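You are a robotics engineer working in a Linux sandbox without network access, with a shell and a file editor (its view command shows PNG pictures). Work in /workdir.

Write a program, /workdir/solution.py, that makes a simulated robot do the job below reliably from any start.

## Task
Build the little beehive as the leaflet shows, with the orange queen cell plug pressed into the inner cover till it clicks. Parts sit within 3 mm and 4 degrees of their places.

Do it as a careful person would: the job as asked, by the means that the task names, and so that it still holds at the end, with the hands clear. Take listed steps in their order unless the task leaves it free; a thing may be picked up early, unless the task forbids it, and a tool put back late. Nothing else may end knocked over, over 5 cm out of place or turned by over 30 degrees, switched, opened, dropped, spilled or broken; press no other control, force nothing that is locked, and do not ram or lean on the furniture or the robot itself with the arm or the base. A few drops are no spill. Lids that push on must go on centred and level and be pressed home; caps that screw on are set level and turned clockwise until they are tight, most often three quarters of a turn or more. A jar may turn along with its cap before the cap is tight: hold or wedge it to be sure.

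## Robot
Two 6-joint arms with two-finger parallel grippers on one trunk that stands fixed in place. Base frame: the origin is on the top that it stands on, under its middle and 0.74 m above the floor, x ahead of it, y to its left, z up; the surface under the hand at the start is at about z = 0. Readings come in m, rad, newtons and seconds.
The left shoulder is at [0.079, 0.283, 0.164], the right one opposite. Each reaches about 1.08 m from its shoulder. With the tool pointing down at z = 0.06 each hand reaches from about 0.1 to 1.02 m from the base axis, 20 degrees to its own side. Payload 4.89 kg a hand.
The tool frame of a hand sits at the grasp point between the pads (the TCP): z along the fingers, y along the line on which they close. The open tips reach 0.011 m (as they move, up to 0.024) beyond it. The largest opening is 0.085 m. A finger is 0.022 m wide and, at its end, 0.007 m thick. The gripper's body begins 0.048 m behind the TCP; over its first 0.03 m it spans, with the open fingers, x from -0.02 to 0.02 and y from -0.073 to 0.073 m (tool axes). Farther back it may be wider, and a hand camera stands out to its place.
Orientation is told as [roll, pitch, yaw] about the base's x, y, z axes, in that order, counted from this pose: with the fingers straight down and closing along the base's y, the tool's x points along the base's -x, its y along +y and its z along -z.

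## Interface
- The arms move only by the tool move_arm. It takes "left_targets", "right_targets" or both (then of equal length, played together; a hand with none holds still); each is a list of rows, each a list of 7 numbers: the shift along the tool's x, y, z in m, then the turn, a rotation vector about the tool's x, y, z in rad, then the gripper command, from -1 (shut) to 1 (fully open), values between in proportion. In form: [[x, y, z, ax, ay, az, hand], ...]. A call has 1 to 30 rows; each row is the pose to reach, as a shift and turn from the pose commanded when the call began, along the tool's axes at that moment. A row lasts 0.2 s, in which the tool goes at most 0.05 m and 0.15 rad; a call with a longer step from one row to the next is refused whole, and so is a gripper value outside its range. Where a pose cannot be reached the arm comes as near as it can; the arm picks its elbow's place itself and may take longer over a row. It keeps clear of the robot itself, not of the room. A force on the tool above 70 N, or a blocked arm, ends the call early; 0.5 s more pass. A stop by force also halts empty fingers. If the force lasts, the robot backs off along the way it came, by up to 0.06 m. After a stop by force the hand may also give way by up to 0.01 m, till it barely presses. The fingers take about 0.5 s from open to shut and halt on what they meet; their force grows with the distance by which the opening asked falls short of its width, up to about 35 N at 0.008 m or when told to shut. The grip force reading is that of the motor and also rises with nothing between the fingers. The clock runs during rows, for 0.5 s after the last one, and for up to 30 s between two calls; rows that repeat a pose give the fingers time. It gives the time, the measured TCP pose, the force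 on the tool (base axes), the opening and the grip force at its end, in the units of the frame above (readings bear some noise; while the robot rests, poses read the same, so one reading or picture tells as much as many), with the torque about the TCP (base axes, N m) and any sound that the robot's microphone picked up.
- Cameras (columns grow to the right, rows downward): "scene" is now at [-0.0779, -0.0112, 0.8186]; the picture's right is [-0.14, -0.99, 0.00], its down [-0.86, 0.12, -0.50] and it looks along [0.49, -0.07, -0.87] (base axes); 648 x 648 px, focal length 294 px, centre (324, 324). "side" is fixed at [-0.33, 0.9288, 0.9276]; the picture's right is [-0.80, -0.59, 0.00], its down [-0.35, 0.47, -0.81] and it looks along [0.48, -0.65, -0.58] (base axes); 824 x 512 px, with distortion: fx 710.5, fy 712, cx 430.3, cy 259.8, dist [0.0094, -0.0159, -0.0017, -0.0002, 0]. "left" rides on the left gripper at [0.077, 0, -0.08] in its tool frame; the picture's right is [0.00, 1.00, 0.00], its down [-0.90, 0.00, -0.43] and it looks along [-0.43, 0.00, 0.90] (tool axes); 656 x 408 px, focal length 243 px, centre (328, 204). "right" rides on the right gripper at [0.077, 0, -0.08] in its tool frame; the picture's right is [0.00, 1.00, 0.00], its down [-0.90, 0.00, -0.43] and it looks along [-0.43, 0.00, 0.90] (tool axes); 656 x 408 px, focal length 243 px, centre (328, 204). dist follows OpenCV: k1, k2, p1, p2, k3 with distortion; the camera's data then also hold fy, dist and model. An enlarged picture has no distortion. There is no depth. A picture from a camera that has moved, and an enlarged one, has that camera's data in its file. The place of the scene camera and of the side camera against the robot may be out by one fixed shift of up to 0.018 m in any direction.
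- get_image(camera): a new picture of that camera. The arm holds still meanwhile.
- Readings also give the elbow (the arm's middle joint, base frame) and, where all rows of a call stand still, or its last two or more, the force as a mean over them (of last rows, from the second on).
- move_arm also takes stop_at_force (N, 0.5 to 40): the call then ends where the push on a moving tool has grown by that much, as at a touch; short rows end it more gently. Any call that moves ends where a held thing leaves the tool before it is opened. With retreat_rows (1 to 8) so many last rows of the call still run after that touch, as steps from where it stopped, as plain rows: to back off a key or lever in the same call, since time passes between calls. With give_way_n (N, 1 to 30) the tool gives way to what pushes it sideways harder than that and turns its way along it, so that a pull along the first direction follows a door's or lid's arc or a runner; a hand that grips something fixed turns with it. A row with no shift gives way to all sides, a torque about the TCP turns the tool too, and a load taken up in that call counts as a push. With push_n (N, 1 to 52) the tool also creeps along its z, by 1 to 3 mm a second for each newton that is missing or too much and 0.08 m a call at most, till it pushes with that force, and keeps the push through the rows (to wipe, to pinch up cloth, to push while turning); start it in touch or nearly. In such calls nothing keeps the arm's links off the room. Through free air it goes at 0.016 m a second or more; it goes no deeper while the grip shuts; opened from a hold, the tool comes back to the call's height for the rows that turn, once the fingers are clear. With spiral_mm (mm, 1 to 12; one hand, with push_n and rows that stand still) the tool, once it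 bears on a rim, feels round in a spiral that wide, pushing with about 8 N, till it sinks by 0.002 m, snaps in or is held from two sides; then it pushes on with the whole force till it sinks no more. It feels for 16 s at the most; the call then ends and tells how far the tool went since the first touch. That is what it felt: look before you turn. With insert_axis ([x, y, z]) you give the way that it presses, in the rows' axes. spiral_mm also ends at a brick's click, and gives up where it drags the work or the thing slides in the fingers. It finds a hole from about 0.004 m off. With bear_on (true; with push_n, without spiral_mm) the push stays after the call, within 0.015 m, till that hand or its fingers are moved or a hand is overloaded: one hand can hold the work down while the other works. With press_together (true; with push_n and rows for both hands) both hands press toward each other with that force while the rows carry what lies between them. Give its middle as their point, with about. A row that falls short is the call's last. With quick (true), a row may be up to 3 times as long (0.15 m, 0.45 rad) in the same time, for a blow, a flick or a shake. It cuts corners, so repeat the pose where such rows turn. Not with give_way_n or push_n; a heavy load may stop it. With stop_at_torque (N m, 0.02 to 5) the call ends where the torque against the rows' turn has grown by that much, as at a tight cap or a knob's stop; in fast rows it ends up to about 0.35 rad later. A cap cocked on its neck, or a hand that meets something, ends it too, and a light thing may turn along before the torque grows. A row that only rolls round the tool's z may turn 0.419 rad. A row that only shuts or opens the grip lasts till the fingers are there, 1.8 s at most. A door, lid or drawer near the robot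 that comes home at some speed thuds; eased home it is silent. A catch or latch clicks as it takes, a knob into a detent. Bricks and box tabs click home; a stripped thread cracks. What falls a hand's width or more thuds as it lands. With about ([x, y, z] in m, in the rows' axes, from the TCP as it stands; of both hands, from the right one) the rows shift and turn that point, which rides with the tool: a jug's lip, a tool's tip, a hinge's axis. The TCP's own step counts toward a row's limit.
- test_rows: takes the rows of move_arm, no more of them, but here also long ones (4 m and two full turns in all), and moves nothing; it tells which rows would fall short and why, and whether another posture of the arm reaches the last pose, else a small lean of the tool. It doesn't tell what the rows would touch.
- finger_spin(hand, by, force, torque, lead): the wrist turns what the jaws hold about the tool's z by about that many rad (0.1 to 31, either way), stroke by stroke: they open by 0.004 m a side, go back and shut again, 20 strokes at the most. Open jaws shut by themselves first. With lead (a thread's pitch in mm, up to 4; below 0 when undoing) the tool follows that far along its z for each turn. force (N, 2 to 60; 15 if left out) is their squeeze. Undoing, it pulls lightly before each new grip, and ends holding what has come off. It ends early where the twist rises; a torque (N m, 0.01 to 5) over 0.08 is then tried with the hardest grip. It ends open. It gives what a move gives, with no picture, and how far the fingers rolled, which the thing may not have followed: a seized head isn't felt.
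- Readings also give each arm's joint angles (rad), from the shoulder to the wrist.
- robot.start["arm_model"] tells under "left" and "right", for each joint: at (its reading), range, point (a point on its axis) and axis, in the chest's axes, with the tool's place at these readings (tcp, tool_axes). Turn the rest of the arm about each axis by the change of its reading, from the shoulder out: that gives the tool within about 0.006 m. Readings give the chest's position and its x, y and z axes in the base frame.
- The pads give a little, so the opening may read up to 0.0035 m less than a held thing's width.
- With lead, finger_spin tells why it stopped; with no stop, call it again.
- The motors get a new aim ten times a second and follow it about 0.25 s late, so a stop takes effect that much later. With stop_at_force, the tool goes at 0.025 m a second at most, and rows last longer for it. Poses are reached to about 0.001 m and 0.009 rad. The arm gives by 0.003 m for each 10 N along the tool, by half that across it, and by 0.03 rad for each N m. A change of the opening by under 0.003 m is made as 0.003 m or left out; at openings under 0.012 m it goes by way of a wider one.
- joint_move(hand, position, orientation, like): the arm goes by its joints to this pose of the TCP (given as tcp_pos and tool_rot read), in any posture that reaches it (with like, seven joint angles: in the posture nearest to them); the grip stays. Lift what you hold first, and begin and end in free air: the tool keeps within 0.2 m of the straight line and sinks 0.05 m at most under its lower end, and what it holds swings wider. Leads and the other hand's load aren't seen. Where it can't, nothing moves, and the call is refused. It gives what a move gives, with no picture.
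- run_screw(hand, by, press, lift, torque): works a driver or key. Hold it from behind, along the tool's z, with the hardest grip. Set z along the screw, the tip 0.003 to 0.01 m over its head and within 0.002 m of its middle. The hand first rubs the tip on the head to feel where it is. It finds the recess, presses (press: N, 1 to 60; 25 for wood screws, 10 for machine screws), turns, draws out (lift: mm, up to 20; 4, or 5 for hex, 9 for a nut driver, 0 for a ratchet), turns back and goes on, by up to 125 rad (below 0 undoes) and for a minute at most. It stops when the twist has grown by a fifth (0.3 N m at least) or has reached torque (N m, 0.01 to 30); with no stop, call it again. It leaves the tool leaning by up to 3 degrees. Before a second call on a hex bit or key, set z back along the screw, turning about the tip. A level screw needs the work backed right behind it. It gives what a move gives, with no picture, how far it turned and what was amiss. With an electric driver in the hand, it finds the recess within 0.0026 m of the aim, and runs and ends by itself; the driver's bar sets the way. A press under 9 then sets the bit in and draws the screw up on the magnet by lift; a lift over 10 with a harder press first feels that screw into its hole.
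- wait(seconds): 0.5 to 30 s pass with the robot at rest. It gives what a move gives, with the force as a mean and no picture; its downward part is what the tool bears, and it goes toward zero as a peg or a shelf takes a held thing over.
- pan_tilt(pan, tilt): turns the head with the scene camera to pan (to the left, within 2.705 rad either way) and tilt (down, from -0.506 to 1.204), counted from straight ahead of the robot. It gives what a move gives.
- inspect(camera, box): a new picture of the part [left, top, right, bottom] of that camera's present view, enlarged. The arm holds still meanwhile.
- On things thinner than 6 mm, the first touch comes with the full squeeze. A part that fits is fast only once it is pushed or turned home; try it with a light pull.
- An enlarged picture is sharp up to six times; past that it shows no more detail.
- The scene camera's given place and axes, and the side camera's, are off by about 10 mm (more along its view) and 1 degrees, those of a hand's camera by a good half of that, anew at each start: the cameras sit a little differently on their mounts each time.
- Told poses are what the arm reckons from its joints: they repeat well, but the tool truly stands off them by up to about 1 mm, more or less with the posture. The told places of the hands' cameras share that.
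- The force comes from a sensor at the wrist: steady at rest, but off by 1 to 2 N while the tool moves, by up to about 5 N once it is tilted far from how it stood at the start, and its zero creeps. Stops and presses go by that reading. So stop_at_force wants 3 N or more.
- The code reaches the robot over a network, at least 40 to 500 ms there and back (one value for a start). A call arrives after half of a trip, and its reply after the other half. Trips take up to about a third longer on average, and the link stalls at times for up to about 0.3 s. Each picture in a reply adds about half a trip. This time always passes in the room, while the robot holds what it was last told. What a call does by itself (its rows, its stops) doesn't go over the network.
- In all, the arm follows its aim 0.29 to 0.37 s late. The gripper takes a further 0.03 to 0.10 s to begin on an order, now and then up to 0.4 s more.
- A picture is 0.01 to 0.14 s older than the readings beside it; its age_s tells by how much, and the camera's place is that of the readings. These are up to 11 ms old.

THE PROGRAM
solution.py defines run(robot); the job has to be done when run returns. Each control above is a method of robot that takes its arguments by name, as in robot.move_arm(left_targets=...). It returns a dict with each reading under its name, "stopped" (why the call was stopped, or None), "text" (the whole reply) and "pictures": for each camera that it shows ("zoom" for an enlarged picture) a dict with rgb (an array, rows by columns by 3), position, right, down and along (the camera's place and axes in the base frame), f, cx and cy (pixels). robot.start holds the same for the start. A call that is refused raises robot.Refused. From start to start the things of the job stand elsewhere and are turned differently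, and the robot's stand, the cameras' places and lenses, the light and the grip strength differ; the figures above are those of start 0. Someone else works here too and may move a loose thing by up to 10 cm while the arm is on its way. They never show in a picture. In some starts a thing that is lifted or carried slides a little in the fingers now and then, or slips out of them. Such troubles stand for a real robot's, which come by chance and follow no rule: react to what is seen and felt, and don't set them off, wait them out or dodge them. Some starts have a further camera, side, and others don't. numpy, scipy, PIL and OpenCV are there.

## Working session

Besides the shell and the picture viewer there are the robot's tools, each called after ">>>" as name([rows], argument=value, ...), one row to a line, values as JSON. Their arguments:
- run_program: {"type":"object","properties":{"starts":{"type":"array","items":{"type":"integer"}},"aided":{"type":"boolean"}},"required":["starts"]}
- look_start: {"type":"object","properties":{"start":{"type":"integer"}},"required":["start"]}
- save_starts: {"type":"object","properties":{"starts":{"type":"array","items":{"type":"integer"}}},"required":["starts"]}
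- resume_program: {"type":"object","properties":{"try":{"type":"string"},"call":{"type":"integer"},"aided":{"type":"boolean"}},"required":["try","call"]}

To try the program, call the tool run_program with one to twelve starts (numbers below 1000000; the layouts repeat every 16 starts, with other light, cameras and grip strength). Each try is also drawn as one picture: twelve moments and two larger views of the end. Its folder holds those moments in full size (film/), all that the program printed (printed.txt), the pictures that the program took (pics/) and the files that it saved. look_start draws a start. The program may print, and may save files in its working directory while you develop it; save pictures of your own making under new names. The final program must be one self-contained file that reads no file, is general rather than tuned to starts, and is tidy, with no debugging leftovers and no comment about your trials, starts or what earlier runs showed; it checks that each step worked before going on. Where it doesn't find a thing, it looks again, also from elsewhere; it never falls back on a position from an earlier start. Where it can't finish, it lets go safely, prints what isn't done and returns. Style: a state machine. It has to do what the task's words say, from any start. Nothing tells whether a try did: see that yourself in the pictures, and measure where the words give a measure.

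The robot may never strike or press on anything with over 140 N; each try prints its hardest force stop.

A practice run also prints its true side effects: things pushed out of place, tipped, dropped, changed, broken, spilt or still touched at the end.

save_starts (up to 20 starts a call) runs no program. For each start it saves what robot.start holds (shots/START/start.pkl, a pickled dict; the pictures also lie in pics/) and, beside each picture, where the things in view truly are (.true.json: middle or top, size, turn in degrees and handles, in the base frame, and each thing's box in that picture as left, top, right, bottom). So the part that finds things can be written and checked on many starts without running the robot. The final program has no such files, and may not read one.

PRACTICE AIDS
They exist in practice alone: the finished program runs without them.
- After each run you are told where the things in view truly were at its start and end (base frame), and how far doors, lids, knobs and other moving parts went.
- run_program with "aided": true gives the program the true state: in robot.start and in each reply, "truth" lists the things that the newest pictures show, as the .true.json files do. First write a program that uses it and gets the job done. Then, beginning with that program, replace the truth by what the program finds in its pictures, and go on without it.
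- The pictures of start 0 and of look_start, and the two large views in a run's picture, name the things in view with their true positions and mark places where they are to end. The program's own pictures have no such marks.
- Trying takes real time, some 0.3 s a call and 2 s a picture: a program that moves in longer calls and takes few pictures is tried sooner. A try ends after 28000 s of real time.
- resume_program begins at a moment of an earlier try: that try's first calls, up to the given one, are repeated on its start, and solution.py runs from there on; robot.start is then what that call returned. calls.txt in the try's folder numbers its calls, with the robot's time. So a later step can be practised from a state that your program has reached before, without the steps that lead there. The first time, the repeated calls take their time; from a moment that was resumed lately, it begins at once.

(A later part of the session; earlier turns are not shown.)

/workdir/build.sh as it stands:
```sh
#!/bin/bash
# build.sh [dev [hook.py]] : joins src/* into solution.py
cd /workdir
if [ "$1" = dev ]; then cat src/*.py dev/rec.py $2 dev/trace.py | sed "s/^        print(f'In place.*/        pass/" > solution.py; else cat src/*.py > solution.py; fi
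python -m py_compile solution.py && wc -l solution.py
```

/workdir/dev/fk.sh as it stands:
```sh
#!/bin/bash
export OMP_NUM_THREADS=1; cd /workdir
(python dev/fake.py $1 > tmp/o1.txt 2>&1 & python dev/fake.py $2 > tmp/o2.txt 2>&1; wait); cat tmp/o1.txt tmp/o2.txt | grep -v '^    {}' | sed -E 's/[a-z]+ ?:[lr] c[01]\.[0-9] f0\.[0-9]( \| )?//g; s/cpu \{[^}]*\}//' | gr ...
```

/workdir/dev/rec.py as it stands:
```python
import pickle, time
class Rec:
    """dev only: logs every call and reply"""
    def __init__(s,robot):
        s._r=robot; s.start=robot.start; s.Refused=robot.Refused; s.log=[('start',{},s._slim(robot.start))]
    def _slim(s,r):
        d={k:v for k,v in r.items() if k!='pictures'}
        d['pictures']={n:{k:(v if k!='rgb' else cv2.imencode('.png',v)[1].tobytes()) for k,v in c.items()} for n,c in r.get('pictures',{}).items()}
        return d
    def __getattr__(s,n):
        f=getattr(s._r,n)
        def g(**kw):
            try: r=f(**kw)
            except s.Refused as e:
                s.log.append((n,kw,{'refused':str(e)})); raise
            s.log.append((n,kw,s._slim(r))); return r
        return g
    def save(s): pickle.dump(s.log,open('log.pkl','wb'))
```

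```bash
cd /workdir && cat src/55_arms* src/65_survey*
```

```text
# ---------------------------------------------------------------- moving an arm

STRIDE, TOUCH = 0.042, 6
REST = np.array([0.1, -0.4, 1.6, 1.2, math.pi / 2, 0])
SPARE_POSTURES = np.array([(pan, lift, elbow, lift + elbow - pitch, math.pi / 2, 0) for pan in (0.1, 0.5, -0.4, -0.9, -1.4)
                           for lift, elbow, pitch in ((-0.4, 1.6, 0), (-0.45, 1.3, -0.9))])


class Setback(Exception):
    """A step has not gone as planned."""


class Arm:
    """An arm with its camera. `load` is the thing in its fingers and `hold` that thing's pose in the tool's frame."""

    def __init__(self, robot, hand, readings, room, random):
        self.robot, self.hand, self.readings, self.room, self.random = robot, hand, readings, room, random
        self.camera = Camera(hand, robot.start['pictures'][hand])
        self.opening = WIDEST
        self.other = self.load = self.hold = self.grip = None

    @property
    def tool(self):
        rotation = Rotation.from_euler('xyz', self.readings[self.hand + '_tool_rot']).as_matrix()
        return pose(self.readings[self.hand + '_tcp_pos'], rotation) @ FINGERS_DOWN

    @property
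    def joints(self):
        return np.delete(self.readings[self.hand + '_joint angles'], 2)

    @property
    def width(self):
        return float(np.clip(self.readings[self.hand + '_width'], 0, WIDEST))

    @property
    def burden(self):
        return -self.readings[self.hand + '_contact_force'][2]

    @property
    def balls(self):
        return whole_arm(self.hand, self.joints, self.width)

    @property
    def heard_click(self):
        return any(word in (self.readings.get('heard') or '') for word in ('snap', 'click'))

    @property
    def load_balls(self):
        return surface_balls(self.load.shape, self.hold) if self.load else None

    def take_readings(self, reply):
        """Notes a reply, and where the things in both hands now are."""
        self.readings.update({'heard': None, **reply})
        for arm in (self, self.other):
            if arm.load and arm.width < min(0.002, arm.grip.width / 3):
                lost, arm.load = arm.load, None
                if arm.other.load is not lost:
                    self.room.things.remove(lost)
                raise Setback(f'the {lost.kind} has slipped out of the {arm.hand} hand')
            if arm.load:
                arm.load.where = arm.tool @ arm.hold

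    def settle(self):
        self.take_readings(self.robot.wait(seconds=0.5))

    def _send(self, rows, **guard):
        rows = [[*map(float, row), self.opening / (WIDEST / 2) - 1] for row in rows]
        reply = self.robot.move_arm(**{self.hand + '_targets': rows}, **guard)
        self.take_readings(reply)
        if reply['stopped'] and 'as much as was asked' not in reply['stopped']:
            self.settle()
            raise Setback(reply['stopped'])
        return bool(reply['stopped'])

    def follow(self, tools, **guard):
        """Leads the tool through poses that lie close together; tells whether a touch has ended the move."""
        tools = list(tools)
        while tools:
            tools[:1] = between(self.tool, tools[0], STRIDE)
            back = inverse(self.tool)
            rows = [twist(back @ tool) for tool in tools[:30]]
            rows = list(itertools.takewhile(lambda row: np.linalg.norm(row[3:]) < 1.5, rows))
            if self._send(rows, **guard):
                return True
            distance, angle = apart(self.tool, tools[len(rows) - 1])
            if distance > 0.02 or angle > 0.08:
                raise Setback(f'the {self.hand} hand did not get where it was sent')
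            del tools[:len(rows)]
        return False

    def line(self, goal, stride=STRIDE, **guard):
        return self.follow(between(self.tool, goal, stride), **guard)

    def set_opening(self, opening):
        self.opening = opening
        self._send(np.zeros((2, 6)))

    def travel(self, goal, opening=None):
        """Goes to a joint vector by a free route, slowly where the hand has little room; tells whether there is one."""
        opening = self.opening if opening is None else opening
        width = self.width if self.load else opening
        for margin in (0.03 if self.load else 0.02, 0.01):
            route = self.room.route(self.hand, self.joints, goal, width, margin, self.random, self.load_balls, [self.load], self.other.balls)
            if route is not None:
                break
        else:
            return False
        tools = []
        for start, end in itertools.pairwise([self.joints, *route]):
            way = np.linspace(start, end, 41)
            steps = np.array([apart(*pair) for pair in itertools.pairwise(links(self.hand, way)[-1])]) / (STRIDE, 0.13)
            room = self.room.slack(self.hand, way[1:], width, self.load_balls, [self.load])[:, 2]
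            rows = np.r_[0, np.cumsum(steps.max(axis=1) * np.interp(room, (0.005, 0.02), (4, 1)))]
            shares = np.interp(np.linspace(0, rows[-1], math.ceil(rows[-1]) + 1)[1:], rows, np.linspace(0, 1, 41))
            tools += list(links(self.hand, start + np.r_[shares, 1][:, None] * (end - start))[-1])
        self.opening = opening
        self.follow(tools)
        return True

    def rest(self):
        """Folds the arm up, out of the scene camera's way."""
        return any(self.travel(REST + (pan, 0, 0, 0, 0, 0), None if self.load else WIDEST) for pan in (0, 0.15, 0.3))

    def refuges(self, balls):
        """The spare postures that keep this arm clear of some balls."""
        postures = np.concatenate(solid_balls(self.hand, SPARE_POSTURES, WIDEST), axis=1)
        postures = SPARE_POSTURES[gap_between(postures, balls) > 0.026]
        return (joints for joints in postures if (self.room.slack(self.hand, joints, WIDEST)[0, :3] > (0, 0.015, 0.035)).all())

    def make_way(self, goal):
        """Goes to the refuge that lies farthest from the other arm's straight way to a joint vector."""
        way = [whole_arm(self.other.hand, joints, WIDEST) for joints in np.linspace(self.other.joints, goal, 6)]
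        refuges = sorted(self.refuges(way[-1]), key=lambda joints: -sum(
            gap_between(whole_arm(self.hand, joints, WIDEST)[None], balls, 0.15)[0] for balls in way))
        return any(self.travel(joints, WIDEST) for joints in refuges[:2])


def rest_both(arms):
    """Folds both arms up; one that is hemmed in by the other waits for it."""
    waiting = [arm for arm in arms.values() if not arm.rest()]
    return all([arm.rest() for arm in waiting])


def cheapest(options, surcharge, patience=40):
    """Of (cost, ...) tuples, the one that is cheapest with its surcharge, which is only worked out where it may matter."""
    best, misses = (math.inf,), 0
    for cost, *rest in sorted(options, key=lambda option: option[0]):
        if cost >= best[0] or misses > patience * max(1, best[0] - cost):
            break
        cost += surcharge(*rest)
        best, misses = ((cost, *rest), 0) if cost < best[0] else (best, misses + 1)
    return best if len(best) > 1 else None


# ---------------------------------------------------------------- keeping track of where things are

TABLE_CORNERS = np.array(list(itertools.product((0.0, 0.75), (-0.65, 0.65), (0.0, 0.2))))
LIKELY, GOOD, SURE = 0.56, 0.66, 0.78
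SNUG = np.array([0.0007, 0.0007, 0.0003, 0.004, 0.004, 0.008])
POSTURE_DOUBT = np.repeat((0.001, 0.004), 3)
SEARCH_ORDER = ('roof', 'feeder', 'side board', 'entrance board', 'vent board', 'cover', 'frame', 'plug')


def convincing(agreement, least):
    """Whether enough edges agree; the better the colours agree, the fewer are needed."""
    return agreement.shown > 0.25 and agreement.edges > np.interp(agreement.colours, (0.15, 0.25, 0.7, 0.9), (SURE, least, least, least - 0.08))


def squared_up(plug):
    """The same pose of a plug, rolled about its own axis till its x axis points up or, if it stands, ahead."""
    row = 2 if abs(plug[2, 2]) < 0.8 else 0
    return plug @ turn(z=math.atan2(plug[row, 1], plug[row, 0]))


def better(*fits):
    return max((fit for fit in fits if fit[0]), key=lambda fit: fit[1].score)


def by_its_landing_board(floor, views):
    """The pose of the hive floor, turned end for end if the views show its landing board at the other end."""
    return max((floor.where, floor.where @ turn(z=math.pi)), key=lambda where: Agreement(floor.at(where), views, []).score)


def by_its_hole(cover, views, others):
    """The pose of a cover, turned end for end if the views show its dark hole at the other end."""
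    evidence = 0.0
    for view in views:
        height = COVER_TOP if apply(inverse(cover.where), view.where[:3, 3])[2] > 0 else 0
        for end in (1, -1):
            spots = np.array([(end * HOLE_X + x, y, height) for x, y in ((0, 0), (0, 16), (0, -16))]) * MM
            if view.in_sight(cover.shape, cover.where, spots, others).all():
                columns, rows = np.round(view.project(apply(cover.where, spots))[0]).astype(int).T
                middle, *beside = view.tones[rows, columns].mean(axis=1)
                evidence += end * (np.clip(min(beside) - middle, 0, 0.5) - 0.2)
    return cover.where if evidence >= 0 else cover.where @ turn(z=math.pi)


def by_its_width(board, views, others, pivot, spread):
    """The pose of a side board, which is nearly square, turned on its side if the views agree better with that."""
    quarter = shift(*board.shape.middle) @ turn(y=math.pi / 2) @ shift(*-board.shape.middle)
    before = best_fit(board, [board.where], views, others, pivot, spread)[1]
    turned, after = best_fit(board, [board.where @ quarter], views, others, inverse(quarter) @ pivot, spread)
    return turned.where if after.edges > before.edges + 0.025 else board.where


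class Surveyor:
    """Finds the hive and the loose things, and measures them again when asked."""

    def __init__(self, eyes, arms, room, random):
        self.eyes, self.arms, self.room, self.random = eyes, arms, room, random
        self.hive = None

    def get_bearings(self):
        """Finds the hive and uses it to learn how the cameras sit; gives the views that this took."""
        self.room.level = 0.15
        self.room.least_pan = {hand: min(arm.joints[0], REST[0]) - 0.005 for hand, arm in self.arms.items()}
        self._find_hive()
        y = self.hive.middle[1]
        self.room.side_walls = (min(y - 0.66, -0.5), max(y + 0.66, 0.5))
        views = []
        for arm in self.arms.values():
            views += self._calibrate_hand(arm, np.array([0.03, 0.03, 0.03, 0.03, 0.03, 0.05]) * LEVEL / (30 if views else 1))
        self.arms['left'].settle()
        if not calibrate(self.eyes.scene, [self.eyes.take(self.eyes.scene, self.hive.corners)], self.hive, np.full(6, 1e-5), self.random):
            raise Setback('the scene camera does not show the hive where the hands saw it')
        return views

    def _find_hive(self):
        rest_both(self.arms)
        self.arms['left'].settle()
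        views = [self.eyes.take(self.eyes.scene, TABLE_CORNERS)]
        leaflet = find('leaflet', views, [], self.random)[0]
        self.room.things = [leaflet] if leaflet else []
        for arm in [None, *self.arms.values()] * 2:
            if arm and self.eyes.go_and_see(arm, np.array([[0.3, 0, 0.05], [0.5, 0, 0.05]]), likeness(views), (0.4, 0.5)):
                arm.settle()
                views.append(self.eyes.take(arm.camera))
                views[-1].learn_colour_cast()
            self.hive, agreement = find('floor', views[-1:], self.room.things, self.random)
            if self.hive and agreement.edges > 0.45 and agreement.colours > 0.3:
                self.room.things.append(self.hive)
                return
        raise Setback('the hive floor is not to be seen')

    def _calibrate_hand(self, arm, spread):
        views = []
        for wanted in (5, 7, 9):
            for _ in range(wanted - len(views)):
                if self.eyes.go_and_see(arm, samples(self.hive), likeness(views), (0.29, 0.36)):
                    arm.settle()
                    views.append(self.eyes.take(arm.camera))
                    views[-1].learn_colour_cast()
            if calibrate(arm.camera, views[-6:], self.hive, spread, self.random) >= 4:
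                self.hive.where = by_its_landing_board(self.hive, views)
                arm.rest()
                return views
        raise Setback(f'the pictures of the {arm.hand} hand do not agree on the hive')

    def survey(self, kinds, views=()):
        """Accounts for the hive and for loose things of these kinds, looking again wherever one is in doubt."""
        wanted, views = collections.Counter(kinds), list(views)
        rest_both(self.arms)
        self.arms['left'].settle()
        middle = self.hive.middle[1]
        for side in (1, -1):
            region = np.array(list(itertools.product((0.02, 0.62), (middle - side * 0.1, middle + side * 0.5), (0, 0.12))))
            views.append(self.eyes.take(self.eyes.scene, region))
        for arm in self.arms.values():
            views += self._look_at(np.array([0.27, middle + SIDES[arm.hand] * 0.25, 0.04]), 0.18, views, arm)
        self.locate_hive(views)
        self._place_leaflet(views)
        for _ in range(6):
            doubts = self._take_stock(wanted, views)
            if not doubts:
                break
            for spot, radius in doubts[:2]:
                views += self._look_at(spot, radius, views)
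        self._place_leaflet(views)
        self._add_racks()
        self._add_cell_block(views)
        self.room.level, self.room.least_pan = 0.0, dict.fromkeys(SIDES, JOINT_LOW[0])

    def _look_at(self, spot, radius, earlier, arm=None):
        """New views of a ball, from a place where no camera has been yet."""
        points = spot + radius * self.random.uniform(-1, 1, (60, 3)) * (1, 1, 0.3)
        points[:, 2] = np.maximum(points[:, 2], 0.005)
        arms = sorted(self.arms.values(), key=lambda arm: -SIDES[arm.hand] * spot[1] + self.random.normal() * 0.08)
        for arm in [arm] if arm else arms:
            if not arm.load and self.eyes.go_and_see(arm, points, likeness(earlier), (0.22 + radius / 2, 0.32 + radius / 2)):
                arm.settle()
                return [self.eyes.take(arm.camera, points, 0.06)]
        return []

    def close_views(self, thing):
        """New views of a thing from close by and from different sides."""
        views, points = [], samples(thing)
        near, far = sorted(self.arms.values(), key=lambda arm: -SIDES[arm.hand] * thing.middle[1])
        for arm in (near, near, far):
            if self.eyes.go_and_see(arm, points, likeness(views), (0.18 + thing.shape.radius, 0.28 + thing.shape.radius)):
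                arm.settle()
                views.append(self.eyes.take(arm.camera, points, 0.04))
        rest_both(self.arms)
        return views + self.eyes.views_of(points, 0.04)

    def _loose(self):
        loads = [arm.load for arm in self.arms.values()]
        return [thing for thing in self.room.all_but(self.hive, *loads) if thing.kind not in (*RACKS, 'cell block', 'leaflet')]

    def _take_stock(self, wanted, views):
        """Checks the known things and searches for the missing ones; gives balls in which to look for those still missing."""
        rejected = self._weed(views)
        for fallen in (False, True):
            for kind in SEARCH_ORDER:
                for _ in range(wanted[kind] - sum(thing.kind == kind for thing in self.room.things)):
                    thing, agreement = find(kind, views, self.room.things, self.random, fallen)
                    if thing and agreement.score > 0:
                        self.room.things.append(thing)
            rejected = self._weed(views)
            if wanted <= collections.Counter(thing.kind for thing in self.room.things):
                return []
        return [(thing.middle, thing.shape.radius + 0.03) for thing in rejected[:1]] + [(self._least_seen_spot(views), 0.15)]

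    def _weed(self, views):
        """Fits the loose things to the views, and takes those out of the room that the views do not bear out."""
        rejected = []
        for thing in self._loose():
            others = self.room.all_but(thing)
            near = [view for view in views if view.shows(samples(thing)).mean() > 0.2]
            adjust([(thing, near, *freedom(thing.kind, 0.005))], (0.003, 0.002), others)
            if not convincing(Agreement(thing, near, others), LIKELY):
                self.room.things.remove(thing)
                rejected.append(thing)
            elif thing.kind == 'cover':
                thing.where = by_its_hole(thing, near, others)
        return rejected

    def _least_seen_spot(self, views):
        spots = self.random.uniform((0.0, -0.5, 0.01), (0.68, 0.5, 0.01), (600, 3)) + (0, self.hive.middle[1], 0)
        spots = spots[self.room.gaps(np.c_[spots, np.zeros(len(spots))]) > 0.005]
        sharpness = sum((view.shows(spots) & self.room.unhidden(view.where[:3, 3], spots))
                        * view.focal / np.linalg.norm(spots - view.where[:3, 3], axis=1) for view in views)
        return spots[np.argmin(sharpness)]

    def _place_leaflet(self, views):
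        """The leaflet may be in a hand's way, so a rough place for it is better than none."""
        others = [thing for thing in self.room.things if thing.kind != 'leaflet']
        fits = [(thing, Agreement(thing, views, others)) for thing in self.room.all_but(*others)]
        for reach in (None, 0.02, 0.01, None, 0.015):
            if not fits or fits[0][1].edges < 0.5:
                fits.append(refind(fits[0][0], views, others, *freedom('leaflet', reach), self.random) if fits and reach
                            else find('leaflet', views, others, self.random))
                fits = sorted((fit for fit in fits if fit[0]), key=lambda fit: -fit[1].edges)
        self.room.things = others + [thing for thing, _ in fits[:1]]

    def _add_racks(self):
        """The racks have the table's colour, so they are placed by the parts that stand in them."""
        for rack, kinds in RACKS.items():
            standing = [thing for thing in self._loose() if thing.kind in kinds and thing.where[2, 2] > 0.95 and thing.where[2, 3] < 0.015]
            feet = np.array([thing.where[:2, 3] for thing in standing])
            if len(standing) == len(kinds) and np.ptp(feet, axis=0).max() < 0.16 and all(thing.kind != rack for thing in self.room.things):
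                self.room.things.append(Thing(rack, shift(*feet.mean(axis=0)) @ turn(z=yaw_of(standing[0].where))))

    def _add_cell_block(self, views):
        """The block is of no use in the job, but it may be in a hand's way."""
        for _ in range(3):
            if all(thing.kind != 'cell block' for thing in self.room.things):
                thing, agreement = find('cell block', views, self.room.things, self.random)
                self.room.things += [thing] if thing and agreement.edges > GOOD else []

    def locate_hive(self, views):
        """Measures the hive anew, searching round its last place if it is no longer there."""
        others = self.room.all_but(self.hive)
        views = [view for view in views if view.shows(samples(self.hive)).mean() > 0.15] or views
        fit, agreement = best_fit(self.hive, [self.hive.where], views, others, *freedom('floor', 0.003))
        for reach in (0.012, 0.05):
            if agreement.edges < GOOD:
                fit, agreement = refind(fit, views, others, *freedom('floor', reach), self.random)
        if not convincing(agreement, LIKELY):
            raise Setback('the hive is not where it was')
        self.hive.where = fit.where

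    def square_with_hive(self, view):
        """Re-aims a view that shows the hive plainly but beside its place, as an arm is not told its posture exactly."""
        others = self.room.all_but(self.hive)
        before = Agreement(self.hive, [view], others)
        if before.shown > 1 and before.edges < 0.72:
            seen, after = refind(self.hive, [view], others, inverse(self.hive.where) @ view.where, POSTURE_DOUBT, self.random)
            if after.edges > max(0.72, before.edges + 0.1):
                view.told = self.hive.where @ inverse(seen.where) @ view.told

    def measure(self, thing, views, pivot, spread, seat=None):
        """Measures a thing anew: near its last pose first, then farther and farther from it.

        If it ought to sit in a seat, any other pose has to agree clearly better with the views to be believed.
        """
        others, loose = self.room.all_but(thing), thing in self._loose()
        fit, agreement = refind(thing, views, others, pivot, spread, self.random)
        for wider in (2, 4):
            if agreement.edges < SURE:
                fit, agreement = better((fit, agreement), refind(fit, views, others, pivot, wider * spread, self.random))
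        for fallen in (False, True):
            if agreement.edges < SURE and loose:
                fit, agreement = better((fit, agreement), find(thing.kind, views, others, self.random, fallen))
        seated, snug = (None, None) if seat is None else best_fit(thing, [seat], views, others, pivot, SNUG)
        if seated and snug.edges > max(GOOD, agreement.edges - 0.08):
            fit, agreement = seated, snug
        if not convincing(agreement, GOOD if loose else LIKELY):
            if loose:
                self.room.things.remove(thing)
            raise Setback(f'the {thing.kind} is not where it was')
        thing.where = by_its_hole(fit, views, others) if thing.kind == 'cover' else fit.where
        if thing.kind == 'side board' and fit is not seated:
            thing.where = by_its_width(fit, views, others, pivot, spread)

    def measure_hold(self, arm, views):
        """Measures how far a load has slid and swung between the pads."""
        round_grip = arm.load.kind in ('cover', 'plug')
        spread = np.array([0.008, 0.0007, 0.008, 0.012, 0.1, 0.06 if round_grip else 0.012])
        self.measure(arm.load, views, inverse(arm.hold) @ shift(z=0.012), spread)
        arm.hold = inverse(arm.tool) @ arm.load.where
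        arm.grip = arm.grip._replace(tool=inverse(arm.hold))
```

```bash
cd /workdir && export OMP_NUM_THREADS=1 && ./build.sh dev >/dev/null; time dev/fk.sh "1:1 0:1 2:2" "5:2 13:1 7:1"
```

```text
1 done 11 sim 441 calls 242  []
    side :r c5.1 f1.0 | 
0 done 11 sim 425 calls 239  []
2 done 11 sim 459 calls 252  []
    frame:l c2.6 f0.0 | cover:l c8.3 f0.0 | 
5 done 11 sim 417 calls 232  []
    plug:l c2.1 f0.6 | 
13 done 11 sim 412 calls 230  []
7 done 11 sim 461 calls 258  []
    feede:r c6.3 f2.2 | 
real	1m56.867s
user	3m30.516s
sys	0m1.320s
```

```bash
cd /workdir && cat src/10_geometry* src/20_parts* src/60_eyes*
```

```text
import collections
import functools
import itertools
import math

import cv2
import numpy as np
from scipy.optimize import least_squares
from scipy.sparse.csgraph import dijkstra
from scipy.spatial import ConvexHull
from scipy.spatial.transform import Rotation

MM = 0.001
DEG = math.pi / 180
UP = np.array([0.0, 0.0, 1.0])


# ---------------------------------------------------------------- rigid poses (4 x 4 matrices)

def pose(position=(0, 0, 0), rotation=None):
    matrix = np.eye(4)
    matrix[:3, 3] = position
    if rotation is not None:
        matrix[:3, :3] = rotation
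    return matrix


def shift(x=0.0, y=0.0, z=0.0):
    return pose((x, y, z))


def turn(x=0.0, y=0.0, z=0.0):
    """The pose that turns by the rotation vector (x, y, z)."""
    return pose(rotation=Rotation.from_rotvec([x, y, z]).as_matrix())


def turns(axis, angles):
    """A batch of poses that turn about one coordinate axis."""
    i, j = (axis + 1) % 3, (axis + 2) % 3
    matrices = np.tile(np.eye(4), (len(angles), 1, 1))
    matrices[:, i, i] = matrices[:, j, j] = np.cos(angles)
    matrices[:, j, i] = np.sin(angles)
    matrices[:, i, j] = -np.sin(angles)
    return matrices


def inverse(matrix):
    return pose(-matrix[:3, :3].T @ matrix[:3, 3], matrix[:3, :3].T)


def apply(matrix, points):
    return np.asarray(points) @ matrix[:3, :3].T + matrix[:3, 3]


def twist(matrix):
    """Shift and rotation vector of a pose, as six numbers."""
    return np.r_[matrix[:3, 3], Rotation.from_matrix(matrix[:3, :3]).as_rotvec()]


def between(start, end, stride, swing=0.13):
    """Poses in even steps on the straight way from one pose to another, without the first."""
    six = twist(inverse(start) @ end)
    count = max(1, math.ceil(np.linalg.norm(six[:3]) / stride), math.ceil(np.linalg.norm(six[3:]) / swing))
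    return start @ from_twist(np.arange(1, count + 1)[:, None] / count * six)


def from_twist(six):
    """The pose for six such numbers, or a batch of poses for rows of them."""
    six = np.asarray(six, float)
    matrix = np.broadcast_to(np.eye(4), six.shape[:-1] + (4, 4)).copy()
    matrix[..., :3, :3], matrix[..., :3, 3] = Rotation.from_rotvec(six[..., 3:]).as_matrix(), six[..., :3]
    return matrix


def apart(first, second):
    """Distance and angle between two poses."""
    six = twist(inverse(first) @ second)
    return float(np.linalg.norm(six[:3])), float(np.linalg.norm(six[3:]))


def yaw_of(matrix):
    return math.atan2(matrix[1, 0], matrix[0, 0])


def wrap(angle):
    return (angle + math.pi) % (2 * math.pi) - math.pi


def unit(vectors):
    vectors = np.asarray(vectors, float)
    return vectors / np.maximum(np.linalg.norm(vectors, axis=-1, keepdims=True), 1e-12)


# ---------------------------------------------------------------- shapes made of convex pieces

def box_distance(points, low, high):
    """How far points lie outside a box along the axes (negative inside)."""
    beyond = np.maximum(low - points, points - high)
    return np.linalg.norm(np.maximum(beyond, 0), axis=-1) + np.minimum(beyond.max(axis=-1), 0)


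class Piece:
    """A convex solid of one colour, given by its corners in mm."""

    def __init__(self, colour, corners):
        self.colour = colour
        self.corners = np.unique(np.round(np.asarray(corners, float), 4), axis=0) * MM
        self.hull = ConvexHull(self.corners)
        self.planes = np.unique(np.round(self.hull.equations, 6), axis=0)
        self.low, self.high = self.corners.min(axis=0), self.corners.max(axis=0)

    def placed(self, where):
        return Piece(self.colour, apply(where, self.corners) / MM)

    def creases(self):
        """Each edge as its two ends and the normals of the two faces that meet there."""
        hull = self.hull
        for i, (triangle, neighbours) in enumerate(zip(hull.simplices, hull.neighbors)):
            for k, j in enumerate(neighbours):
                if j > i and hull.equations[i, :3] @ hull.equations[j, :3] < 0.9999:
                    start, end = self.corners[np.delete(triangle, k)]
                    yield start, end, hull.equations[i, :3], hull.equations[j, :3]

    def depth(self, points):
        """How far points lie outside the piece (negative inside); a lower bound near corners."""
        return (points @ self.planes[:, :3].T + self.planes[:, 3]).max(axis=-1)

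    def hides(self, eye, points, margin):
        at_eye = self.planes[:, :3] @ eye + self.planes[:, 3] - margin
        at_point = points @ self.planes[:, :3].T + self.planes[:, 3] - margin
        with np.errstate(divide='ignore', invalid='ignore'):
            crossing = at_eye / (at_eye - at_point)
        missed = ((at_eye > 0) & (at_point > 0)).any(axis=1)
        enter = np.where((at_eye > 0) & (at_point <= 0), crossing, 0).max(axis=1)
        leave = np.where((at_eye <= 0) & (at_point > 0), crossing, 1).min(axis=1)
        return ~missed & (enter < leave)


def block(colour, xs, ys, zs, bevel_x=(0, 0), bevel_y=(0, 0), bevel_z=0):
    """A box whose upper edges may be bevelled."""
    corners = list(itertools.product(xs, ys, (zs[0], zs[1] - bevel_z)))
    top_xs = (xs[0] + np.sign(xs[1] - xs[0]) * bevel_x[0], xs[1] - np.sign(xs[1] - xs[0]) * bevel_x[1])
    top_ys = (ys[0] + np.sign(ys[1] - ys[0]) * bevel_y[0], ys[1] - np.sign(ys[1] - ys[0]) * bevel_y[1])
    return Piece(colour, corners + list(itertools.product(top_xs, top_ys, zs[1:])))


def round_piece(colour, profile, x=0.0):
    """An upright solid of revolution from (radius, height) pairs."""
    angles = np.arange(32) * math.pi / 16
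    return Piece(colour, [(x + r * math.cos(a), r * math.sin(a), z) for r, z in profile for a in angles])


class Shape:
    """A rigid thing: its pieces, points along its edges and points on its faces."""

    def __init__(self, pieces, spacing=2.5):
        self.pieces = pieces
        self.corners = np.vstack([piece.corners for piece in pieces])
        self.low, self.high = self.corners.min(axis=0), self.corners.max(axis=0)
        self.lows, self.highs = np.array([(piece.low, piece.high) for piece in pieces]).transpose(1, 0, 2)
        self.slanted = np.array([piece.hull.volume < 0.97 * np.prod(piece.high - piece.low) for piece in pieces])
        self.middle = (self.low + self.high) / 2
        self.box = block(None, *np.c_[self.low, self.high] / MM)
        self.radius = float(np.linalg.norm(self.high - self.middle))
        self._sample_edges(spacing * MM)
        self._sample_faces(2 * spacing * MM)

    def depth(self, points):
        return np.min([piece.depth(points) for piece in self.pieces], axis=0)

    def gaps(self, points, radii, near):
        """How far balls stay from the shape; a lower bound for those that are not near it."""
        gaps = box_distance(points, self.low, self.high) - radii
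        close = gaps < near
        if close.any():
            points, radii = points[close], radii[close]
            each = box_distance(points, self.lows[:, None], self.highs[:, None]) - radii
            for k in np.flatnonzero(self.slanted & (each.min(axis=1) < near)):
                each[k] = np.maximum(each[k], self.pieces[k].depth(points) - radii)
            gaps[close] = each.min(axis=0)
        return gaps

    def _sample_edges(self, spacing):
        rows = []
        for piece in self.pieces:
            for start, end, first, second in piece.creases():
                length = np.linalg.norm(end - start)
                count = max(1, round(length / spacing))
                for part in (np.arange(count) + 0.5) / count:
                    rows.append(np.r_[start + part * (end - start), (end - start) / length, first, second, length / count])
        rows = np.array(rows)
        points, first, second = rows[:, :3], rows[:, 6:9], rows[:, 9:12]
        bare = ((self.depth(points + 0.2 * MM * first - 0.1 * MM * second) > 0)
                & (self.depth(points + 0.2 * MM * second - 0.1 * MM * first) > 0))
        rows = np.random.default_rng(0).permutation(rows[bare])
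        self.edge_points, self.edge_tangents, self.edge_lengths = rows[:, :3], rows[:, 3:6], rows[:, 12]
        self.edge_normals = rows[:, 6:12].reshape(-1, 2, 3)
        self.edge_sharp = np.einsum('ij,ij->i', rows[:, 6:9], rows[:, 9:12]) < 0.8

    def _sample_faces(self, spacing):
        random = np.random.default_rng(0)
        self.face_area = spacing ** 2
        points, normals, colours = [], [], []
        for piece in self.pieces:
            triangles = piece.corners[piece.hull.simplices]
            areas = np.linalg.norm(np.cross(triangles[:, 1] - triangles[:, 0],
                                            triangles[:, 2] - triangles[:, 0]), axis=1) / 2
            count = math.ceil(areas.sum() / self.face_area)
            chosen = np.searchsorted(np.cumsum(areas), (np.arange(count) + 0.5) / count * areas.sum())
            points.append(np.einsum('ij,ijk->ik', random.dirichlet(np.ones(3), count), triangles[chosen]))
            normals.append(piece.hull.equations[chosen, :3])
            colours += [piece.colour] * count
        points, normals = np.vstack(points), np.vstack(normals)
        bare = random.permutation(np.flatnonzero(self.depth(points + 0.2 * MM * normals) > 0))
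        self.face_points, self.face_normals = points[bare], normals[bare]
        self.face_colours = np.array(colours)[bare]

    def hides(self, eye, points, margin):
        """Which points the shape, grown by the margin, hides from the eye; all in the shape's frame."""
        hidden = self.box.hides(eye, points, margin)
        if hidden.any():
            hidden[hidden] = np.any([piece.hides(eye, points[hidden], margin) for piece in self.pieces], axis=0)
        return hidden


# ---------------------------------------------------------------- the kit, in mm
# The hive's frame: origin under the middle of the floor, x to the right and y to the back for
# someone who faces the landing board. Each part's origin lies under its middle.

TABLE, PINE, WHITE, YELLOW, BLUE, GREEN, RED, ORANGE, DARK, OTHER_COLOUR = range(10)
FLOOR_TOP, POST_TOP = 14, 136
BOARD_HEIGHT, NOTCH_FLOOR = 122, 100
NOTCHES = (-60, -20, 20, 60)
FRAME_HEIGHT, BAR_BOTTOM = 100, 88
COVER_TOP, KNOB_TOP, HOLE_X = 12, 28, -40
ROOF_TOP, HANDLE_TOP = 47, 67
PLUG_NECK, PLUG_TOP = 30, 42


def floor_shape():
    pieces = [block(PINE, (-115, 115), (-85, 85), (0, FLOOR_TOP)), block(YELLOW, (-50, 50), (-115, -85), (0, 10))]
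    for sx, sy in itertools.product((-1, 1), repeat=2):
        for xs, ys, bevel_x, bevel_y in (((91, 109), (61, 79), (2, 0), (2, 0)),
                                         ((85, 91), (71.8, 79), (0, 0), (2, 0)),
                                         ((101.8, 109), (55, 61), (2, 0), (0, 0)),
                                         ((85, 92.2), (55, 62.2), (0, 2), (0, 2))):
            pieces.append(block(PINE, np.multiply(xs, sx), np.multiply(ys, sy), (FLOOR_TOP, POST_TOP), bevel_x, bevel_y, 5))
    return Shape(pieces)


def toothed_board_shape(colour, entrance):
    pieces = [block(colour, (-90, 90), (-4, 4), (10 * entrance, NOTCH_FLOOR))]
    pieces += [block(colour, (21 * side, 90 * side), (-4, 4), (0, 10)) for side in (-1, 1) if entrance]
    limits = [-90] + [x + side * 12 for x in NOTCHES for side in (-1, 1)] + [90]
    for left, right in zip(limits[::2], limits[1::2]):
        bevels = (3 * (left > -90), 3 * (right < 90))
        pieces.append(block(colour, (left, right), (-4, 4), (NOTCH_FLOOR, BOARD_HEIGHT), bevels, bevel_z=6))
    return Shape(pieces)


def frame_shape():
    return Shape([block(PINE, (-11, 11), (-71, 71), (BAR_BOTTOM, FRAME_HEIGHT)),
                  block(PINE, (-8, 8), (-60.5, 60.5), (0, 8)),
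                  block(YELLOW, (-4, 4), (-54.5, 54.5), (8, BAR_BOTTOM))]
                 + [block(PINE, (-8, 8), (54.5 * side, 60.5 * side), (8, BAR_BOTTOM)) for side in (-1, 1)])


def feeder_shape():
    return Shape([block(GREEN, (-11, 11), (-71, 71), (BAR_BOTTOM, FRAME_HEIGHT)),
                  block(GREEN, (-15, 15), (-60, 60), (0, 76))]
                 + [block(GREEN, (-6, 6), (50 * side, 57 * side), (76, BAR_BOTTOM)) for side in (-1, 1)])


def cover_shape():
    return Shape([block(PINE, (-83.5, 83.5), (-61.5, 61.5), (0, 6)),
                  block(PINE, (-109, 109), (-79, 79), (6, COVER_TOP)),
                  round_piece(OTHER_COLOUR, ((11, COVER_TOP), (11, KNOB_TOP - 2), (9, KNOB_TOP))),
                  round_piece(OTHER_COLOUR, ((6.5, COVER_TOP), (6.5, COVER_TOP + 0.25)), HOLE_X)])


def roof_shape():
    pieces = [block(RED, (-113, 113), (-83, 83), (40, ROOF_TOP)), block(OTHER_COLOUR, (-34.5, 34.5), (-7.5, 7.5), (ROOF_TOP, HANDLE_TOP))]
    for side in (-1, 1):
        pieces.append(block(RED, (-118, 118), (83 * side, 88 * side), (0, ROOF_TOP), (-3, -3), (0, -2.5), ROOF_TOP))
        pieces.append(block(RED, (113 * side, 118 * side), (-83, 83), (0, ROOF_TOP), (0, -3), (0, 0), ROOF_TOP))
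    return Shape(pieces)


def plug_shape():
    return Shape([round_piece(ORANGE, ((11, PLUG_NECK), (11, PLUG_TOP - 1), (10, PLUG_TOP))),
                  round_piece(ORANGE, ((5.5, 18), (6, 19), (6, PLUG_NECK))),
                  round_piece(OTHER_COLOUR, ((1.5, 0), (4.2, 4), (4.2, 18)))], spacing=1.0)


def leaflet_shape():
    return Shape([Piece(WHITE, [(x, y + back, z) for x in (-210, 210) for y, z in ((-96, 0), (56, 263)) for back in (0, 3)]),
                  Piece(OTHER_COLOUR, [(x, y, z) for x in (-205, 205) for y, z in ((-92, 0), (96, 0), (20, 193))])], spacing=6)


SHAPES = {
    'floor': floor_shape(),
    'vent board': toothed_board_shape(WHITE, entrance=False),
    'side board': Shape([block(BLUE, (-59.5, 59.5), (-4, 4), (0, BOARD_HEIGHT))]),
    'entrance board': toothed_board_shape(YELLOW, entrance=True),
    'frame': frame_shape(),
    'feeder': feeder_shape(),
    'cover': cover_shape(),
    'plug': plug_shape(),
    'roof': roof_shape(),
    'leaflet': leaflet_shape(),
    'cell block': Shape([block(OTHER_COLOUR, (-22, 22), (-22, 22), (0, 34)), round_piece(DARK, ((6.5, 34), (6.5, 34.25)))], spacing=1.5),
    'board rack': Shape([block(OTHER_COLOUR, (-55, 55), (-86, 86), (0, 26))], spacing=20),
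    'frame rack': Shape([block(OTHER_COLOUR, (-66, 66), (-45, 45), (0, 22))], spacing=20),
}
# For each kind: the colour that gives it away, and the height at which it stands when upright.
MARKS = {'floor': (PINE, 0), 'vent board': (WHITE, 8), 'side board': (BLUE, 8), 'entrance board': (YELLOW, 8),
         'frame': (PINE, 8), 'feeder': (GREEN, 0), 'cover': (PINE, 0), 'plug': (ORANGE, 0), 'roof': (RED, 0),
         'leaflet': (WHITE, 0), 'cell block': (DARK, 0)}
# What the heavier parts weigh, in N.
WEIGHTS = {'feeder': 3.0, 'cover': 2.0, 'roof': 3.5}
ALWAYS_LEVEL = ('floor', 'leaflet', 'cell block')
RACKS = {'board rack': ('vent board', 'side board', 'side board', 'entrance board'), 'frame rack': ('frame',) * 3}
SLOT_PITCH = {'board rack': np.array([0, 0.044, 0]), 'frame rack': np.array([0.046, 0, 0])}


class Thing:
    """A thing of some kind and where it is believed to be."""

    def __init__(self, kind, where, shape=None):
        self.kind, self.where, self.shape = kind, where, shape or SHAPES[kind]

    def at(self, where):
        return Thing(self.kind, where, self.shape)

    @property
    def middle(self):
        return apply(self.where, self.shape.middle)

    @property
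    def corners(self):
        return apply(self.where, self.shape.box.corners)

    @property
    def bottom(self):
        return apply(self.where, self.shape.corners)[:, 2].min()


class Step:
    """A step of the leaflet: a part, its place in the hive, and the turns about its upright that look the same."""

    def __init__(self, name, kind, x, y, z, yaw=0, symmetry=2):
        self.name, self.kind, self.seat = name, kind, shift(x * MM, y * MM, z * MM) @ turn(z=yaw * DEG)
        self.variants = self.seat @ turns(2, np.arange(symmetry) * 2 * math.pi / symmetry)


FRAME_SEAT, COVER_SEAT, ROOF_SEAT = FLOOR_TOP + NOTCH_FLOOR - BAR_BOTTOM, POST_TOP - 6, 120
STEPS = (
    Step('white vent board', 'vent board', 0, 67, FLOOR_TOP),
    Step('left blue side board', 'side board', -97, 0, FLOOR_TOP, yaw=90),
    Step('right blue side board', 'side board', 97, 0, FLOOR_TOP, yaw=90),
    Step('yellow entrance board', 'entrance board', 0, -67, FLOOR_TOP),
    Step('first wax frame', 'frame', NOTCHES[0], 0, FRAME_SEAT),
    Step('second wax frame', 'frame', NOTCHES[1], 0, FRAME_SEAT),
    Step('third wax frame', 'frame', NOTCHES[2], 0, FRAME_SEAT),
    Step('fondant feeder', 'feeder', NOTCHES[3], 0, FRAME_SEAT),
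    Step('inner cover', 'cover', 0, 0, COVER_SEAT, symmetry=1),
    Step('queen cell plug', 'plug', HOLE_X, 0, COVER_SEAT + COVER_TOP - PLUG_NECK, symmetry=24),
    Step('roof', 'roof', 0, 0, ROOF_SEAT),
)


def hive_shape(steps):
    """The floor with the parts of these steps in their places, without those that the cover hides."""
    covered = any(step.kind == 'cover' for step in steps)
    return Shape(SHAPES['floor'].pieces + [piece.placed(step.seat) for step in steps for piece in SHAPES[step.kind].pieces
                                           if not (covered and step.kind in ('frame', 'feeder'))])


# ---------------------------------------------------------------- taking pictures from good places


def samples(*things):
    """Points spread over the surfaces of things."""
    return np.vstack([apply(thing.where, thing.shape.face_points[:60]) for thing in things])


class Eyes:
    """The three cameras."""

    def __init__(self, robot, arms, room, random):
        self.robot, self.arms, self.room, self.random = robot, arms, room, random
        self.scene = Camera('scene', robot.start['pictures']['scene'])
        self.cameras = [self.scene] + [arm.camera for arm in arms.values()]
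        for camera in self.cameras:
            self.view(camera).learn_colour_cast()

    def view(self, camera, picture=None):
        """A picture as taken just now; without one, just what the camera would have in its field."""
        told = told_pose(camera.first_picture) if camera is self.scene else self.arms[camera.name].tool @ CAMERA
        body = [balls[0] for arm in self.arms.values() for balls in body_balls(arm.hand, arm.joints, arm.width)]
        return View(camera, picture or camera.first_picture, told, np.vstack(body + [MAST]))

    def take(self, camera, points=None, margin=0.02):
        """A new picture, enlarged as far as it still shows the points with a margin round them."""
        field = self.view(camera)
        if points is not None:
            pixels, local = field.project(points)
            border = margin * field.focal / np.maximum(local[:, 2:], 0.02)
            low, high = np.clip([(pixels - border).min(axis=0), (pixels + border).max(axis=0)], 0, field.size)
            half = max(1 / 6, *((high - low) / field.size)) * field.size / 2
            if half[0] < 0.42 * field.size[0]:
                middle = np.clip((low + high) / 2, half, field.size - half)
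                box = [int(round(value)) for value in (*(middle - half), *(middle + half))]
                return self.view(camera, self.robot.inspect(camera=camera.name, box=box)['pictures']['zoom'])
        return self.view(camera, self.robot.get_image(camera=camera.name)['pictures'][camera.name])

    def views_of(self, points, margin=0.02):
        """New pictures from each camera that has a fair share of the points in sight."""
        self.arms['left'].settle()
        fields = [self.view(camera) for camera in self.cameras]
        cameras = [field.camera for field in fields if (field.shows(points) & self.room.unhidden(field.where[:3, 3], points)).mean() > 0.06]
        return [self.take(camera, points, margin) for camera in cameras or [self.scene]]

    def _vantages(self, target, distances, count=2500):
        """Random poses of a hand whose camera has the target a little above the middle of its picture."""
        bearing, roll = self.random.uniform(-math.pi, math.pi, (2, count))
        steepness = self.random.uniform(8 * DEG, 65 * DEG, count)
        cameras = shift(*target) @ turns(2, bearing) @ turns(0, math.pi - steepness) @ turns(2, roll)
        cameras[:, :3, 3] -= cameras[:, :3, 2] * self.random.uniform(*distances, (count, 1))
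        return cameras @ turn(x=-9 * DEG) @ inverse(CAMERA)

    def go_and_see(self, arm, points, dislike, distances=(0.27, 0.36), clear_of=None, in_the_way=None):
        """Takes a hand to where its camera sees the points well; tells whether it found a place.

        `dislike` gives a cost for a batch of camera poses. The arm keeps away from the balls `clear_of`
        and looks past the balls `in_the_way`; both are the other arm as it stands if left out.
        """
        present = arm.other.balls
        clear_of = present if clear_of is None else np.vstack([clear_of, present])
        in_the_way = present if in_the_way is None else in_the_way
        joints = joints_for(arm.hand, self._vantages((points.min(axis=0) + points.max(axis=0)) / 2, distances))
        joints = np.vstack([arm.joints, SPARE_POSTURES, joints[((joints > JOINT_LOW + 0.1) & (joints < JOINT_HIGH - 0.1)).all(axis=1)]])
        tools = links(arm.hand, joints)[-1]
        crowded = gap_between(balls_at(tools, rod((0, 0, -0.01), (0, 0, -0.25), 0.04, 2)), clear_of[clear_of[:, 3] > 0.015]) < 0.04
        costs = (dislike(tools @ CAMERA) + 0.4 * np.linalg.norm((joints - arm.joints) * JOINT_LEVER, axis=1)
                 + 0.3 * np.linalg.norm((joints - REST) * JOINT_LEVER, axis=1) + 0.25 * (np.arange(len(joints)) > 0))
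        fingers = hand_balls(round(WIDEST / MM))

        @functools.cache
        def surcharge(k):
            spare = self.room.slack(arm.hand, joints[k], WIDEST, other=clear_of)[0]
            if (spare < (0, 0.015, 0.035, 0.021)).any():
                return math.inf
            body = np.vstack([balls_at(tools[k:k + 1], fingers)[0], in_the_way])
            field = View(arm.camera, arm.camera.first_picture, tools[k] @ CAMERA, body)
            seen = field.shows(points) & self.room.unhidden(field.where[:3, 3], points)
            too_far = max(0.0, np.linalg.norm(points.mean(axis=0) - field.where[:3, 3]) - distances[1])
            return 3 * max(0.0, 1 - seen.mean() / 0.45) + 4 * too_far + np.interp(spare[3], (0.02, 0.04), (3, 0))

        options = {k: (cost, k) for k, cost in enumerate(costs) if not crowded[k]}
        for _ in range(4):
            choice = cheapest(options.values(), surcharge, 15)
            if choice is None:
                break
            if choice[1] == 0 and arm.opening == WIDEST or arm.travel(joints[choice[1]], WIDEST):
                return True
            del options[choice[1]]
        return False


def likeness(earlier):
    """A dislike for camera poses that are close to those of some earlier views."""
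    def dislike(cameras):
        gaps = [np.linalg.norm(cameras[:, :3, 3] - view.told[:3, 3], axis=1) / 0.2
                + 0.4 * np.linalg.norm(cameras[:, :3, 0] - view.told[:3, 0], axis=1) for view in earlier]
        return 2 * np.maximum(0, 1.6 - np.min(gaps + [np.full(len(cameras), 1.6)], axis=0))
    return dislike


def askance(target, axis):
    """A dislike for camera poses that do not see the target along an axis, from either side."""
    return lambda cameras: 2 * (1 - np.abs(unit(cameras[:, :3, 3] - target) @ axis))
```

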